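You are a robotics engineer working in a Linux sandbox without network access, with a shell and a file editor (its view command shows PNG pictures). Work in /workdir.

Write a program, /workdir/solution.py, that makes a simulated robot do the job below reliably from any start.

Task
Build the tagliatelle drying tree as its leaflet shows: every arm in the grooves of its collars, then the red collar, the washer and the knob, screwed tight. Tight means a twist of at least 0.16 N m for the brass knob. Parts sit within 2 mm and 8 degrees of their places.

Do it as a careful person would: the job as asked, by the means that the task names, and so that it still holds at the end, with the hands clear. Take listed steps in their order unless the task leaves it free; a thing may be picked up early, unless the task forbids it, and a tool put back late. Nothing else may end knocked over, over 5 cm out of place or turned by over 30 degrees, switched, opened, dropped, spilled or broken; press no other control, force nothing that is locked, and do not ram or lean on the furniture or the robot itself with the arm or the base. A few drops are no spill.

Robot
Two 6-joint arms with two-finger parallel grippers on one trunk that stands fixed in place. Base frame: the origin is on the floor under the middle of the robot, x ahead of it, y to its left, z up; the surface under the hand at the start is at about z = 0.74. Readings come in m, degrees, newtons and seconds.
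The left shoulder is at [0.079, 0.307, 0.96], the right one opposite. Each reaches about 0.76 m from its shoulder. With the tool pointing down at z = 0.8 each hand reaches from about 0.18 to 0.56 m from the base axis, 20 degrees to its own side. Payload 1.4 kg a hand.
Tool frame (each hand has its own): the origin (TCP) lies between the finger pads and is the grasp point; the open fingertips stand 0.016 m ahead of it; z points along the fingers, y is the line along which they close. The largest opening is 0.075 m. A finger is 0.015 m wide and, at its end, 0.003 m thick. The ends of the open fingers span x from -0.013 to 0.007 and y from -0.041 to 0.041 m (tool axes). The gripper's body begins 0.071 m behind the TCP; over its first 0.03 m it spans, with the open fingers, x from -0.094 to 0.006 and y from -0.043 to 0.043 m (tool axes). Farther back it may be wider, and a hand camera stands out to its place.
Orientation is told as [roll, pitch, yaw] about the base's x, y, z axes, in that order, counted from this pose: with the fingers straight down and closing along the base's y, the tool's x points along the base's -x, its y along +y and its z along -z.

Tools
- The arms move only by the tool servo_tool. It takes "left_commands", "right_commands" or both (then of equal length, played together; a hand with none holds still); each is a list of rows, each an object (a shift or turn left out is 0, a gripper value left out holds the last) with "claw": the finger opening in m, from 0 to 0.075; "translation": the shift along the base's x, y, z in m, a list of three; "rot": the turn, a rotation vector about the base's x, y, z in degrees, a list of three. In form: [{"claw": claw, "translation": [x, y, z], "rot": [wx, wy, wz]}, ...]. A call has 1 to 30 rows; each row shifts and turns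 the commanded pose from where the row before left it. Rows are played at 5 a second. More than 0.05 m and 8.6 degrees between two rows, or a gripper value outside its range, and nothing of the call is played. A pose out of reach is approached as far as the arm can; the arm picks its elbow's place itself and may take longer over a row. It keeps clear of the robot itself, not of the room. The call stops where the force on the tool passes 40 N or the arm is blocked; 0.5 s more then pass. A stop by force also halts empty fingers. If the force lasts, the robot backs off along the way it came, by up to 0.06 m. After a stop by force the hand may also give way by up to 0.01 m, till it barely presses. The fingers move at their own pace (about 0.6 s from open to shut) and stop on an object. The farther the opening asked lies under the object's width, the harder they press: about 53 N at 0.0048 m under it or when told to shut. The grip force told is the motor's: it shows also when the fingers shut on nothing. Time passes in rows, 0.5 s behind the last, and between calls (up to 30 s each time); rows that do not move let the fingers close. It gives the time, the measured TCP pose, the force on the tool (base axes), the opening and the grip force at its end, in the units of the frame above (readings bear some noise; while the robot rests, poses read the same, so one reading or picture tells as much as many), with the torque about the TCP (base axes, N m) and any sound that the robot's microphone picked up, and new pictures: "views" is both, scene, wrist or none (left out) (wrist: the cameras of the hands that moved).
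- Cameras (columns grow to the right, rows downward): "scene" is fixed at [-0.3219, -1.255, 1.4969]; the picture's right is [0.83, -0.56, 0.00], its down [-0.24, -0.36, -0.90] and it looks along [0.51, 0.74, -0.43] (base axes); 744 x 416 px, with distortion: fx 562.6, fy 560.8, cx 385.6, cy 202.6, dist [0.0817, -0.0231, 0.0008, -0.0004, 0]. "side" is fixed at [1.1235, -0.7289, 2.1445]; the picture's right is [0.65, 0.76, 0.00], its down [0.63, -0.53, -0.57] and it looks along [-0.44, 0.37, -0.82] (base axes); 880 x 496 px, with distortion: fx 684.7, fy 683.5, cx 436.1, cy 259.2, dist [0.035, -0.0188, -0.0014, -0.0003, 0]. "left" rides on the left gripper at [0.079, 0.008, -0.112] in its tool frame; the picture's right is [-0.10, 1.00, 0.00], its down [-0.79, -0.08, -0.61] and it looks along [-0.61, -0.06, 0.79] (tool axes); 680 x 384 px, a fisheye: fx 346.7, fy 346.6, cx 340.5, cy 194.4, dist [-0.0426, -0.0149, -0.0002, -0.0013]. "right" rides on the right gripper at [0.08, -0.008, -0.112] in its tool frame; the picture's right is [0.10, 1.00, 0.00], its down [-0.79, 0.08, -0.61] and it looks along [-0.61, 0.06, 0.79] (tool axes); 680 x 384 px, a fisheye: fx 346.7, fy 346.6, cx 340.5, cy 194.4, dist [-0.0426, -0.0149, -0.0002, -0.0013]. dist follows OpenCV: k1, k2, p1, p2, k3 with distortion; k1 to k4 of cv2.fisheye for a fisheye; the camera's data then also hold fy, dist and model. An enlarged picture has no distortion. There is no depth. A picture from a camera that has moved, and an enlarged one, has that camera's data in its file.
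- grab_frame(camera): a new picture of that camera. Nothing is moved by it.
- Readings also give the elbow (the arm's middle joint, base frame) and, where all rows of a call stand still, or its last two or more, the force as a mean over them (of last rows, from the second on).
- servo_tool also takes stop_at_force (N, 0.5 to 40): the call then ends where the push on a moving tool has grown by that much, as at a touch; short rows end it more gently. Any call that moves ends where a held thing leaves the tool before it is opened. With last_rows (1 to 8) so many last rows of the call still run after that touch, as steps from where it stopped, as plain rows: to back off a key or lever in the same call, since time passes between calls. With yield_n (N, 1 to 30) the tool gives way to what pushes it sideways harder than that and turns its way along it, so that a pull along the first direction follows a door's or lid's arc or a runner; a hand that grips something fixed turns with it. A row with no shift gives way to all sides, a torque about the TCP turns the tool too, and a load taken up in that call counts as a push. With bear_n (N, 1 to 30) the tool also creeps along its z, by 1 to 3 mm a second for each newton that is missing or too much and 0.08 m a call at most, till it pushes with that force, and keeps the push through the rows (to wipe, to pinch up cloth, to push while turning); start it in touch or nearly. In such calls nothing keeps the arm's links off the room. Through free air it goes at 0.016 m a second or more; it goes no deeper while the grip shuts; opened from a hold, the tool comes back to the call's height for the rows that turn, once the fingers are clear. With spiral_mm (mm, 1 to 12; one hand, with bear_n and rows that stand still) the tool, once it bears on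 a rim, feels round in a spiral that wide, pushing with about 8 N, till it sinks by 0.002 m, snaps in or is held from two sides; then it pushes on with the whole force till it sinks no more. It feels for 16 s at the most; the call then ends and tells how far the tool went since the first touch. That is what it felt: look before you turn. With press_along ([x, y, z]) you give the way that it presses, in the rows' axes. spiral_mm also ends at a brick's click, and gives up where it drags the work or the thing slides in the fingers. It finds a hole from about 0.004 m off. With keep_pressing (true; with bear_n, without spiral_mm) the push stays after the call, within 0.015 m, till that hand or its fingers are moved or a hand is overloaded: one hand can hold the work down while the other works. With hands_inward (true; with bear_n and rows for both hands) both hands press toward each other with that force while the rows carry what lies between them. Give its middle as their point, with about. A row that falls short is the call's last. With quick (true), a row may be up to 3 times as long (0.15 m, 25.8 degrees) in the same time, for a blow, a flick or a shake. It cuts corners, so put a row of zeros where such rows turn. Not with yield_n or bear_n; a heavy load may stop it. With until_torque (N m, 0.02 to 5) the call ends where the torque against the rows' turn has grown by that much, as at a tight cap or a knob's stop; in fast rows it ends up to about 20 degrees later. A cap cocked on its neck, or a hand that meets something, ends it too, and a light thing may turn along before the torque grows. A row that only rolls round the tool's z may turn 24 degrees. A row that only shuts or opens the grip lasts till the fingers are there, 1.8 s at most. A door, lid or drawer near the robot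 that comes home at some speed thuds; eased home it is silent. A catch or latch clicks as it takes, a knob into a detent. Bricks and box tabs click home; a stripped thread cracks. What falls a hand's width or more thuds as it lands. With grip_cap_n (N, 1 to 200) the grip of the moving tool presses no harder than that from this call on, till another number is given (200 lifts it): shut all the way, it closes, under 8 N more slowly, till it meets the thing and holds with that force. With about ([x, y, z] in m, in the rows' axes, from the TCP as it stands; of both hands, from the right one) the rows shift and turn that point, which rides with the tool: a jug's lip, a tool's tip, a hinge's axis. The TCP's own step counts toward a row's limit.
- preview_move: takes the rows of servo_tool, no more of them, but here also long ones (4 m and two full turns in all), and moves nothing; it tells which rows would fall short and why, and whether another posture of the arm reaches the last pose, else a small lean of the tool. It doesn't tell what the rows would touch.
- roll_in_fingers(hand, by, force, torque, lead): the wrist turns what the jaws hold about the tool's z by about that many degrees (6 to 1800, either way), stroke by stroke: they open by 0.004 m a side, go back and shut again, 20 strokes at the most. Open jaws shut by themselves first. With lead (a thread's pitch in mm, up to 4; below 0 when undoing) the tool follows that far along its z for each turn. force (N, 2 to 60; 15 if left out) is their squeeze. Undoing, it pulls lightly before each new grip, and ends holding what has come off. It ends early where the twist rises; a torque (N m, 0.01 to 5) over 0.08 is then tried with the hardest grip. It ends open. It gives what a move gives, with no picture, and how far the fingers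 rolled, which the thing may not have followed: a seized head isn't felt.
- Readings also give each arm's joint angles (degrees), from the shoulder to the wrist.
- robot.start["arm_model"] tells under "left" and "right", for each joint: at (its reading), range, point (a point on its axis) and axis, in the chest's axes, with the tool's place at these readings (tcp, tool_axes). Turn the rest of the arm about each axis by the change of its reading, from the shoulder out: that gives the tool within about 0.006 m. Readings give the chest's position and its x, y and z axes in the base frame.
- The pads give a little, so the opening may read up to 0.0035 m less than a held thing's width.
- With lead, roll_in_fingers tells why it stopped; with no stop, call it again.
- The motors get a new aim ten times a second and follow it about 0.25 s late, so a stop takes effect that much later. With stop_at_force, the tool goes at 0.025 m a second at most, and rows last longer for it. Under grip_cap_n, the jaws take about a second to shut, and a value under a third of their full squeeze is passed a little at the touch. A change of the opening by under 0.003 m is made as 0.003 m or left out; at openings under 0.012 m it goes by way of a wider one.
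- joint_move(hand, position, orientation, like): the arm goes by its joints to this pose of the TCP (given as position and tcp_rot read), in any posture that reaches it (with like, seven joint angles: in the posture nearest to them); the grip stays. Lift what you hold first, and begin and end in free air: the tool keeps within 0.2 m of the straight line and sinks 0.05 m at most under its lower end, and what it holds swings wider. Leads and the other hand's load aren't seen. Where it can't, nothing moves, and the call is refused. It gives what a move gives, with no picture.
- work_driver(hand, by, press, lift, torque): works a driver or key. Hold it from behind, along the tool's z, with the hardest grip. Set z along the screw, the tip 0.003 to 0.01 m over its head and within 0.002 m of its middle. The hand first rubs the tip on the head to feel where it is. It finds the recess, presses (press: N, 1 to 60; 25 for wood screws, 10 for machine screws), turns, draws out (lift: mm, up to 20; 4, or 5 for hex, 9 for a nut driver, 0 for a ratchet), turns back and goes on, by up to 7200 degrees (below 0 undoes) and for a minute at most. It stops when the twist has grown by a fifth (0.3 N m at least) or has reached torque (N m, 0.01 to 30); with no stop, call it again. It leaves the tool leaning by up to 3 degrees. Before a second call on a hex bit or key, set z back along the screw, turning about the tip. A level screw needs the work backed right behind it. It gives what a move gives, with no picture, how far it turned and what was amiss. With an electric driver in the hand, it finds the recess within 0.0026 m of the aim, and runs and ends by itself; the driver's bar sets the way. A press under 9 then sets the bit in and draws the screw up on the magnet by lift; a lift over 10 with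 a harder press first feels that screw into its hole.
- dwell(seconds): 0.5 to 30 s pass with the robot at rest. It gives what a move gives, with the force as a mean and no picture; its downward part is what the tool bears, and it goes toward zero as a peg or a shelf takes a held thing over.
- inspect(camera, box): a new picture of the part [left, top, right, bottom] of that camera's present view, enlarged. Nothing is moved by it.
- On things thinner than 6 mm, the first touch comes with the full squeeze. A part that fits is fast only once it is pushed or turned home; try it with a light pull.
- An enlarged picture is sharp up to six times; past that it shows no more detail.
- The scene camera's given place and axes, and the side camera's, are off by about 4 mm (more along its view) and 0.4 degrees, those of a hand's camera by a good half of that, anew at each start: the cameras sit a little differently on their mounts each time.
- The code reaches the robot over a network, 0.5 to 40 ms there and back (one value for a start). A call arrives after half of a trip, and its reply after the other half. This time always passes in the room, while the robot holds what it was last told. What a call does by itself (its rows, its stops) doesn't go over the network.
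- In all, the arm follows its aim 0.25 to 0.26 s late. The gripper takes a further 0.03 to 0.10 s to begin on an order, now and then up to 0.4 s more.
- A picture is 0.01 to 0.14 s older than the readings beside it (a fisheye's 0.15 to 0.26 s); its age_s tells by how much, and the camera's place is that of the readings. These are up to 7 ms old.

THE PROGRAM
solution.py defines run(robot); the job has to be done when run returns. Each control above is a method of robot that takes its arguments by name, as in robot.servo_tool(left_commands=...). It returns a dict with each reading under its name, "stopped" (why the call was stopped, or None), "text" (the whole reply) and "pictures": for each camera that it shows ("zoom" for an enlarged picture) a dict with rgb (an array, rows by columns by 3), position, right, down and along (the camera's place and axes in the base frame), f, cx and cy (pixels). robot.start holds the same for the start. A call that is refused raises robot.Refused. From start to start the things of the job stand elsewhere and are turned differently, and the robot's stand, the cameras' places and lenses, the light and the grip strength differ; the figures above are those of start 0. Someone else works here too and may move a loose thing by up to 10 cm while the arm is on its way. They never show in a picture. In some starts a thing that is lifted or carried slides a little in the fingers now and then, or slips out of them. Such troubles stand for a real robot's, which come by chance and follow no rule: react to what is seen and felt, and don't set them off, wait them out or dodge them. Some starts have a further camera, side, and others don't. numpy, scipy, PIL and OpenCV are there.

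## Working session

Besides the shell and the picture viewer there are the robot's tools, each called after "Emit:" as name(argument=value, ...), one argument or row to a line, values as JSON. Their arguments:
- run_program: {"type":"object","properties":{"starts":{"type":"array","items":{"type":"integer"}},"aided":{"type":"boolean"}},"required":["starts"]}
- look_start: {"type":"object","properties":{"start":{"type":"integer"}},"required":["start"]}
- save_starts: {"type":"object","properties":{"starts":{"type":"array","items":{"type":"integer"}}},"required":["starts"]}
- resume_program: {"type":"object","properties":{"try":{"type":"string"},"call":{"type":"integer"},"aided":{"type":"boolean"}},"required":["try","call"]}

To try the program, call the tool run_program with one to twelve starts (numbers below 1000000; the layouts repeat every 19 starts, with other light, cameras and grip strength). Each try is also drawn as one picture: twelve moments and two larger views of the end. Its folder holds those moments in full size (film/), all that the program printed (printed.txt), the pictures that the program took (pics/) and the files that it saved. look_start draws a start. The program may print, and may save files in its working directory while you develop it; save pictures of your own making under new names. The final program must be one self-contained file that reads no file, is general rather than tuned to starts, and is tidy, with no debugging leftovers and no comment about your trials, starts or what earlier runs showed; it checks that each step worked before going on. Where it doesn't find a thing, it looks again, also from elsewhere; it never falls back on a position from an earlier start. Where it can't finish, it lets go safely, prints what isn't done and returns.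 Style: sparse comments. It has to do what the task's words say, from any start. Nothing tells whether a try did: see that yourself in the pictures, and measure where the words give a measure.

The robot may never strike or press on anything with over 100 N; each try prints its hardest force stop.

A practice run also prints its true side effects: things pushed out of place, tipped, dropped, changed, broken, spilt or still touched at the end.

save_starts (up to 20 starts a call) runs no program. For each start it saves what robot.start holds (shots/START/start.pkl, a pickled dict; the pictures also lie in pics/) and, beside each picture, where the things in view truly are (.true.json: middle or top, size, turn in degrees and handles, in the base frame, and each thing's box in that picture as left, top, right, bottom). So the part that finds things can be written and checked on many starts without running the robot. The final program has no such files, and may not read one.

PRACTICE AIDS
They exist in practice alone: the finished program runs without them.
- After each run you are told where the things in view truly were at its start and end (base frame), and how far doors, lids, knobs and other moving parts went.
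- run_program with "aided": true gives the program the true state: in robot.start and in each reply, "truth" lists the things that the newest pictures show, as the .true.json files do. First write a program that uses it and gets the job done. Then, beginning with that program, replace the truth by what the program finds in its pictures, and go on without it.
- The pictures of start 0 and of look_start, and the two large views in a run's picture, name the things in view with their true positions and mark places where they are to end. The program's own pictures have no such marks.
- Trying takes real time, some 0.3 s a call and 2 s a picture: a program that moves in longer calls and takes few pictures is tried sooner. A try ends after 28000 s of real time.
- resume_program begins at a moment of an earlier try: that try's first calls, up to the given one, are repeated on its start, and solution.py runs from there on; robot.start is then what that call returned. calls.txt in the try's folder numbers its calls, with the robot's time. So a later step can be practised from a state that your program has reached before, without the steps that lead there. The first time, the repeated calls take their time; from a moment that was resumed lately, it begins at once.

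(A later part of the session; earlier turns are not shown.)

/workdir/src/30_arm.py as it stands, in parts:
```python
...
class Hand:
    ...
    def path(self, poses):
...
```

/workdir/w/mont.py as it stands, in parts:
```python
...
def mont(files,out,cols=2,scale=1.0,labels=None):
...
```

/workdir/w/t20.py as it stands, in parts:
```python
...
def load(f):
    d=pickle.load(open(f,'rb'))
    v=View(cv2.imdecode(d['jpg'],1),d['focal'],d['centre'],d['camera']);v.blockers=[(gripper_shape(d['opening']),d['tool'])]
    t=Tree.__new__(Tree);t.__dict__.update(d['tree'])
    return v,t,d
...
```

View /workdir/runs/048_start146/film.png

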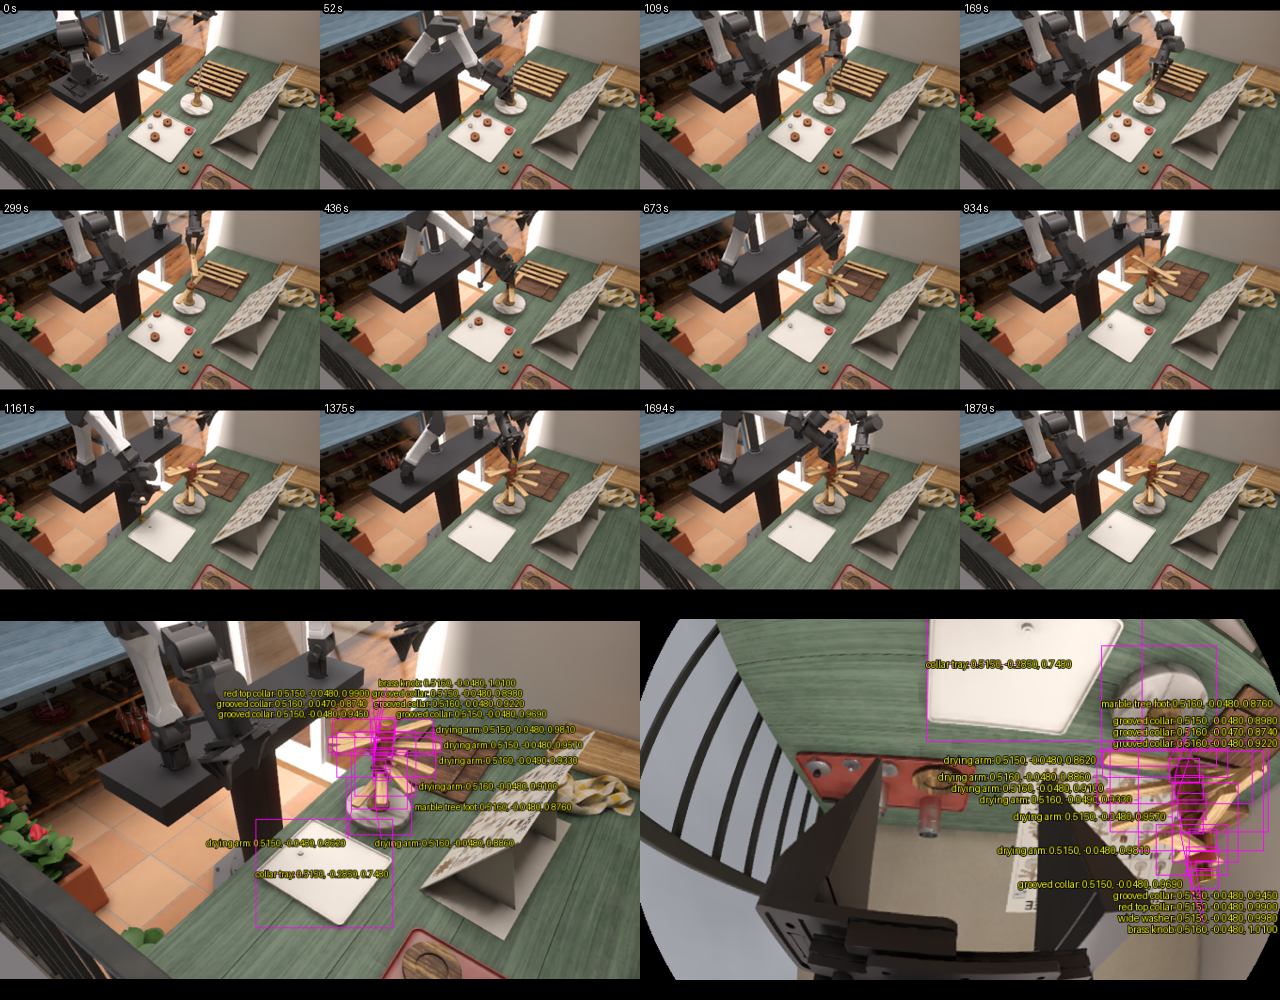

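View /workdir/runs/048_start151/film.png

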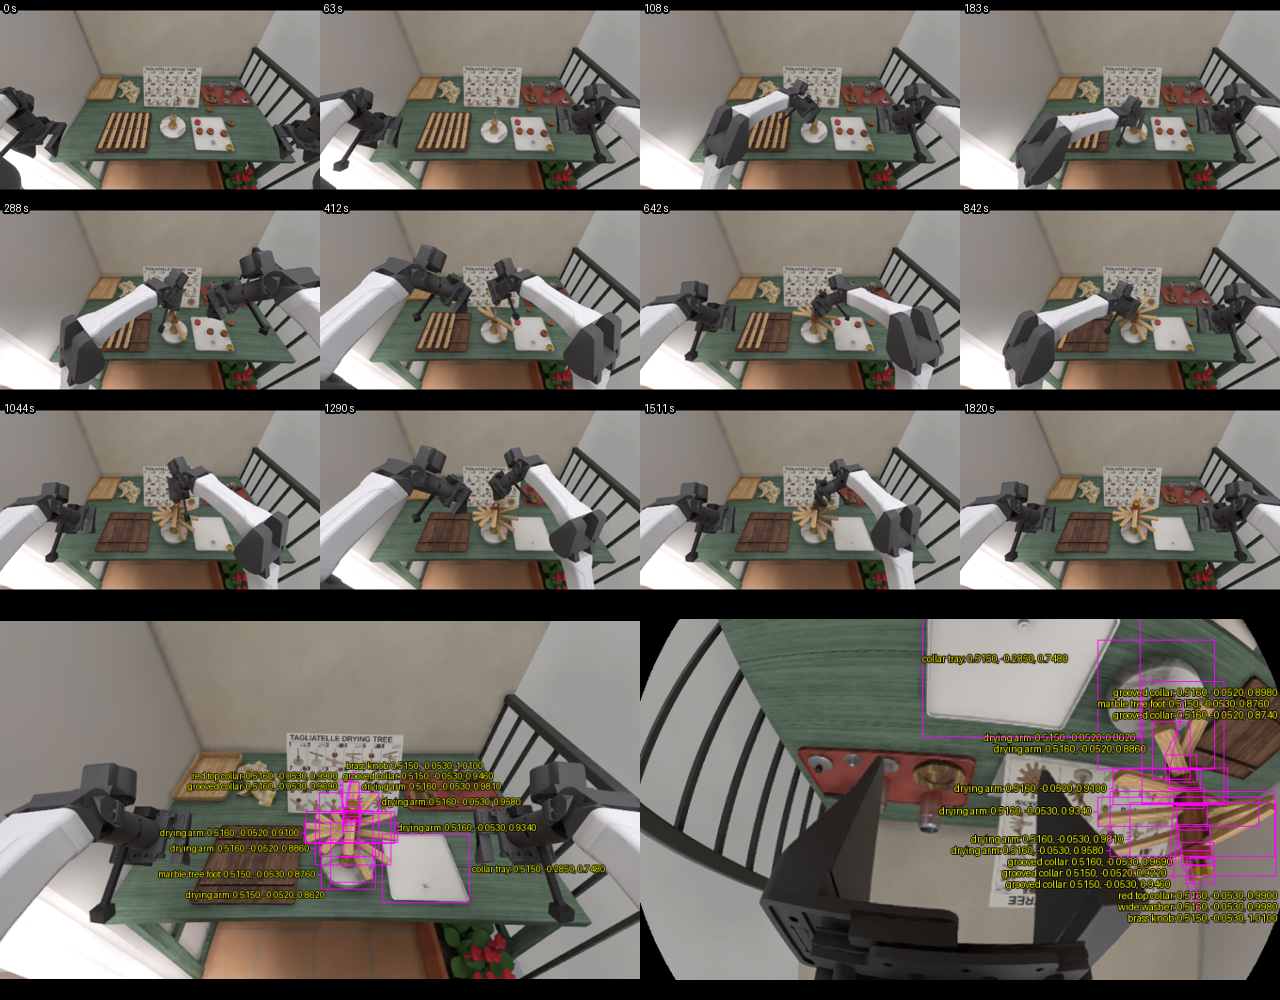

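```bash
cd /workdir; ls runs/048_start146/pics | head -8; ls runs/048_start146/pics | wc -l; f=$(ls runs/048_start146/pics/*.json | sed -n 20p); echo $f; cat $f; echo; head -20 runs/048_start146/calls.txt; cat w/mont.py
```

```text
000_left.json
000_left.png
000_right.json
000_right.png
000_scene.json
000_scene.png
000_side.json
000_side.png
478
runs/048_start146/pics/049_zoom.json
{"position": [0.4439, 0.1801, 0.9476], "right": [0.9607, 0.2729, 0.051], "down": [0.0114, -0.2219, 0.975], "along": [0.2774, -0.9361, -0.2163], "f": 428.6, "cx": 341.1, "cy": 593.5, "age_s": 0.158}
1 1.4 s servo_tool
2 4.5 s servo_tool
3 4.6 s inspect
4 8.0 s servo_tool
5 8.1 s inspect
6 10.8 s servo_tool
7 10.8 s inspect
8 15.4 s servo_tool
9 15.5 s inspect
10 18.6 s servo_tool
11 18.7 s inspect
12 22.2 s servo_tool
13 22.3 s inspect
14 24.7 s servo_tool
15 24.7 s inspect
16 27.1 s servo_tool
17 27.2 s inspect
18 31.0 s servo_tool
19 31.0 s inspect
20 35.2 s servo_tool
import sys,cv2,numpy as np
def mont(files,out,cols=2,scale=1.0,labels=None):
    ims=[]
    for i,f in enumerate(files):
        im=cv2.imread(f) if isinstance(f,str) else f.copy()
        if im is None: im=np.zeros((100,100,3),np.uint8)
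        im=cv2.resize(im,None,fx=scale,fy=scale,interpolation=cv2.INTER_AREA if scale<1 else cv2.INTER_CUBIC)
        lab=labels[i] if labels else (f[-32:] if isinstance(f,str) else str(i))
        cv2.putText(im,lab,(4,14),0,0.45,(0,0,0),3);cv2.putText(im,lab,(4,14),0,0.45,(0,255,255),1)
        ims.append(im)
    h=max(i.shape[0] for i in ims);w=max(i.shape[1] for i in ims)
    rows=(len(ims)+cols-1)//cols
    M=np.zeros((rows*h,cols*w,3),np.uint8)
    for k,im in enumerate(ims):
        M[k//cols*h:k//cols*h+im.shape[0],k%cols*w:k%cols*w+im.shape[1]]=im
    cv2.imwrite(out,M)
if __name__=='__main__':
    mont(sys.argv[4:],sys.argv[1],int(sys.argv[2]),float(sys.argv[3]))
```

```bash
cd /workdir; cat > w/t40.py <<'E'
import json,glob,sys,re,numpy as np
for d in sorted(sum((glob.glob(f'runs/{x}_start*') for x in sys.argv[1:]),[])):
    calls=[l.split() for l in open(d+'/calls.txt') if 'inspect' in l]
    fs=sorted(glob.glob(d+'/pics/*_zoom.json'))
    out=[]
    for f,c in zip(fs,calls):
        j=json.load(open(f))
        if abs(j['f']-428.6)<1e9: out.append((int(c[0]),float(c[1]),f.split('/')[-1][:3],j))
    w=out[0][3]
    wide=[o for o in out if abs(o[3]['f']-w['f'])<.5 and abs(o[3]['cy']-w['cy'])<.5]
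    print(d,len(fs),len(calls),len(wide))
    for n,t,k,j in wide:
        p=np.array(j['position']);a=np.array(j['along'])
        if t>110 and p[2]>1.0 and np.degrees(np.arctan2(a[1],a[0]))>10 and p[1]<0 and p[0]<0.3: print('   ',n,t,k,p.round(3),round(np.degrees(np.arctan2(a[1],a[0]))),round(a[2],2))
E
python3 w/t40.py 047 | head -70; grep -c "check tree" runs/047_*/log.txt
```

```text
runs/047_start130 231 231 41
    250 538.2 288 [ 0.222 -0.205  1.078] 36 -0.4
runs/047_start131 240 240 40
runs/047_start132 220 220 45
    492 1146.0 545 [ 0.227 -0.22   1.077] 35 -0.49
runs/047_start133 262 262 45
runs/047_start134 207 207 41
runs/047_start135 213 213 44
    54 112.3 068 [ 0.228 -0.216  1.079] 34 -0.53
    104 263.0 128 [ 0.226 -0.217  1.081] 34 -0.51
runs/047_start136 241 241 42
    628 1399.1 684 [ 0.21  -0.245  1.081] 25 -0.36
runs/047_start137 221 221 44
runs/047_start138 218 218 44
    54 111.1 068 [ 0.211 -0.209  1.081] 39 -0.36
runs/047_start139 213 213 43
    56 120.2 071 [ 0.209 -0.194  1.078] 43 -0.43
runs/047_start140 211 211 42
    163 375.9 196 [ 0.205 -0.24   1.079] 31 -0.46
runs/047_start141 208 208 43
    157 375.7 190 [ 0.187 -0.227  1.079] 39 -0.4
runs/047_start130/log.txt:2
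runs/047_start131/log.txt:1
runs/047_start132/log.txt:2
runs/047_start133/log.txt:2
runs/047_start134/log.txt:1
runs/047_start135/log.txt:2
runs/047_start136/log.txt:2
runs/047_start137/log.txt:1
runs/047_start138/log.txt:1
runs/047_start139/log.txt:1
runs/047_start140/log.txt:2
runs/047_start141/log.txt:2
```

```bash
cd /workdir; sed -i 's/if t>110 and .*: print/if 1.05<p[2]<1.11 and p[1]<-0.1 and p[0]<0.26 and n>45 and -0.62<a[2]<-0.28 and abs(p[1]+0.36)>0.06: print/' w/t40.py; python3 w/t40.py 047 | awk '/^runs/{if(d)print d,c; d=$1;c=0;next}{c++}END{print d,c}'; python3 w/t40.py 048
```

```text
runs/047_start130 1
runs/047_start131 0
runs/047_start132 2
runs/047_start133 2
runs/047_start134 0
runs/047_start135 2
runs/047_start136 2
runs/047_start137 1
runs/047_start138 1
runs/047_start139 1
runs/047_start140 1
runs/047_start141 1
runs/048_start142 220 220 41
runs/048_start143 210 210 39
runs/048_start144 219 219 43
    54 105.4 067 [ 0.224 -0.224  1.078] 35 -0.42
    104 215.4 127 [ 0.224 -0.226  1.079] 35 -0.41
runs/048_start145 212 212 41
runs/048_start146 235 235 69
    53 100.9 066 [ 0.221 -0.213  1.075] 33 -0.41
    179 376.5 210 [ 0.22  -0.214  1.078] 33 -0.4
    529 1148.6 580 [ 0.219 -0.214  1.08 ] 32 -0.39
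    544 1182.6 596 [ 0.222 -0.216  1.079] 33 -0.39
    552 1199.0 604 [ 0.25  -0.282  1.09 ] 27 -0.32
    579 1273.0 632 [ 0.222 -0.215  1.081] 33 -0.39
    875 1801.4 935 [ 0.217 -0.217  1.08 ] 33 -0.39
runs/048_start147 203 203 41
    53 100.6 067 [ 0.21  -0.196  1.076] 40 -0.47
runs/048_start148 233 233 43
    55 103.8 069 [ 0.22  -0.199  1.076] 43 -0.49
runs/048_start149 217 217 43
    163 332.9 196 [ 0.224 -0.205  1.078] 37 -0.4
runs/048_start150 232 232 39
runs/048_start151 256 256 47
    53 100.0 066 [ 0.226 -0.224  1.077] 34 -0.49
    283 602.6 321 [ 0.225 -0.223  1.08 ] 35 -0.47
    605 1263.8 657 [ 0.228 -0.222  1.087] 35 -0.44
runs/048_start152 228 228 43
    53 102.1 067 [ 0.113 -0.13   1.08 ] 4 -0.48
runs/048_start153 218 218 44
    503 1024.6 555 [ 0.168 -0.25   1.081] 30 -0.43
```

```bash
cd /workdir; python3 - <<'E'
import sys,glob,json
sys.path.insert(0,'w')
from mont import mont
import cv2
def around(d,k,n=4):
    fs=sorted(glob.glob(f'runs/048_start{d}/pics/*_zoom.png'))
    i=[f.split('/')[-1][:3] for f in fs].index(k)
    return fs[i-n+1:i+2]
def go(name,items):
    ims=[];labs=[]
    for d,k in items:
        for f in around(d,k):
            im=cv2.imread(f);s=min(300/im.shape[1],220/im.shape[0]);ims.append(cv2.resize(im,None,fx=s,fy=s,interpolation=cv2.INTER_AREA));labs.append(f'{d} '+f.split('/')[-1][:3])
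    mont(ims,name,5,1.0,labs)
go('w/r1.png',[(144,'127'),(149,'196'),(151,'321'),(151,'657'),(153,'555')])
go('w/r2.png',[(146,'210'),(146,'580'),(146,'596'),(146,'632'),(146,'935')])
E
```

```text
(no output)
```

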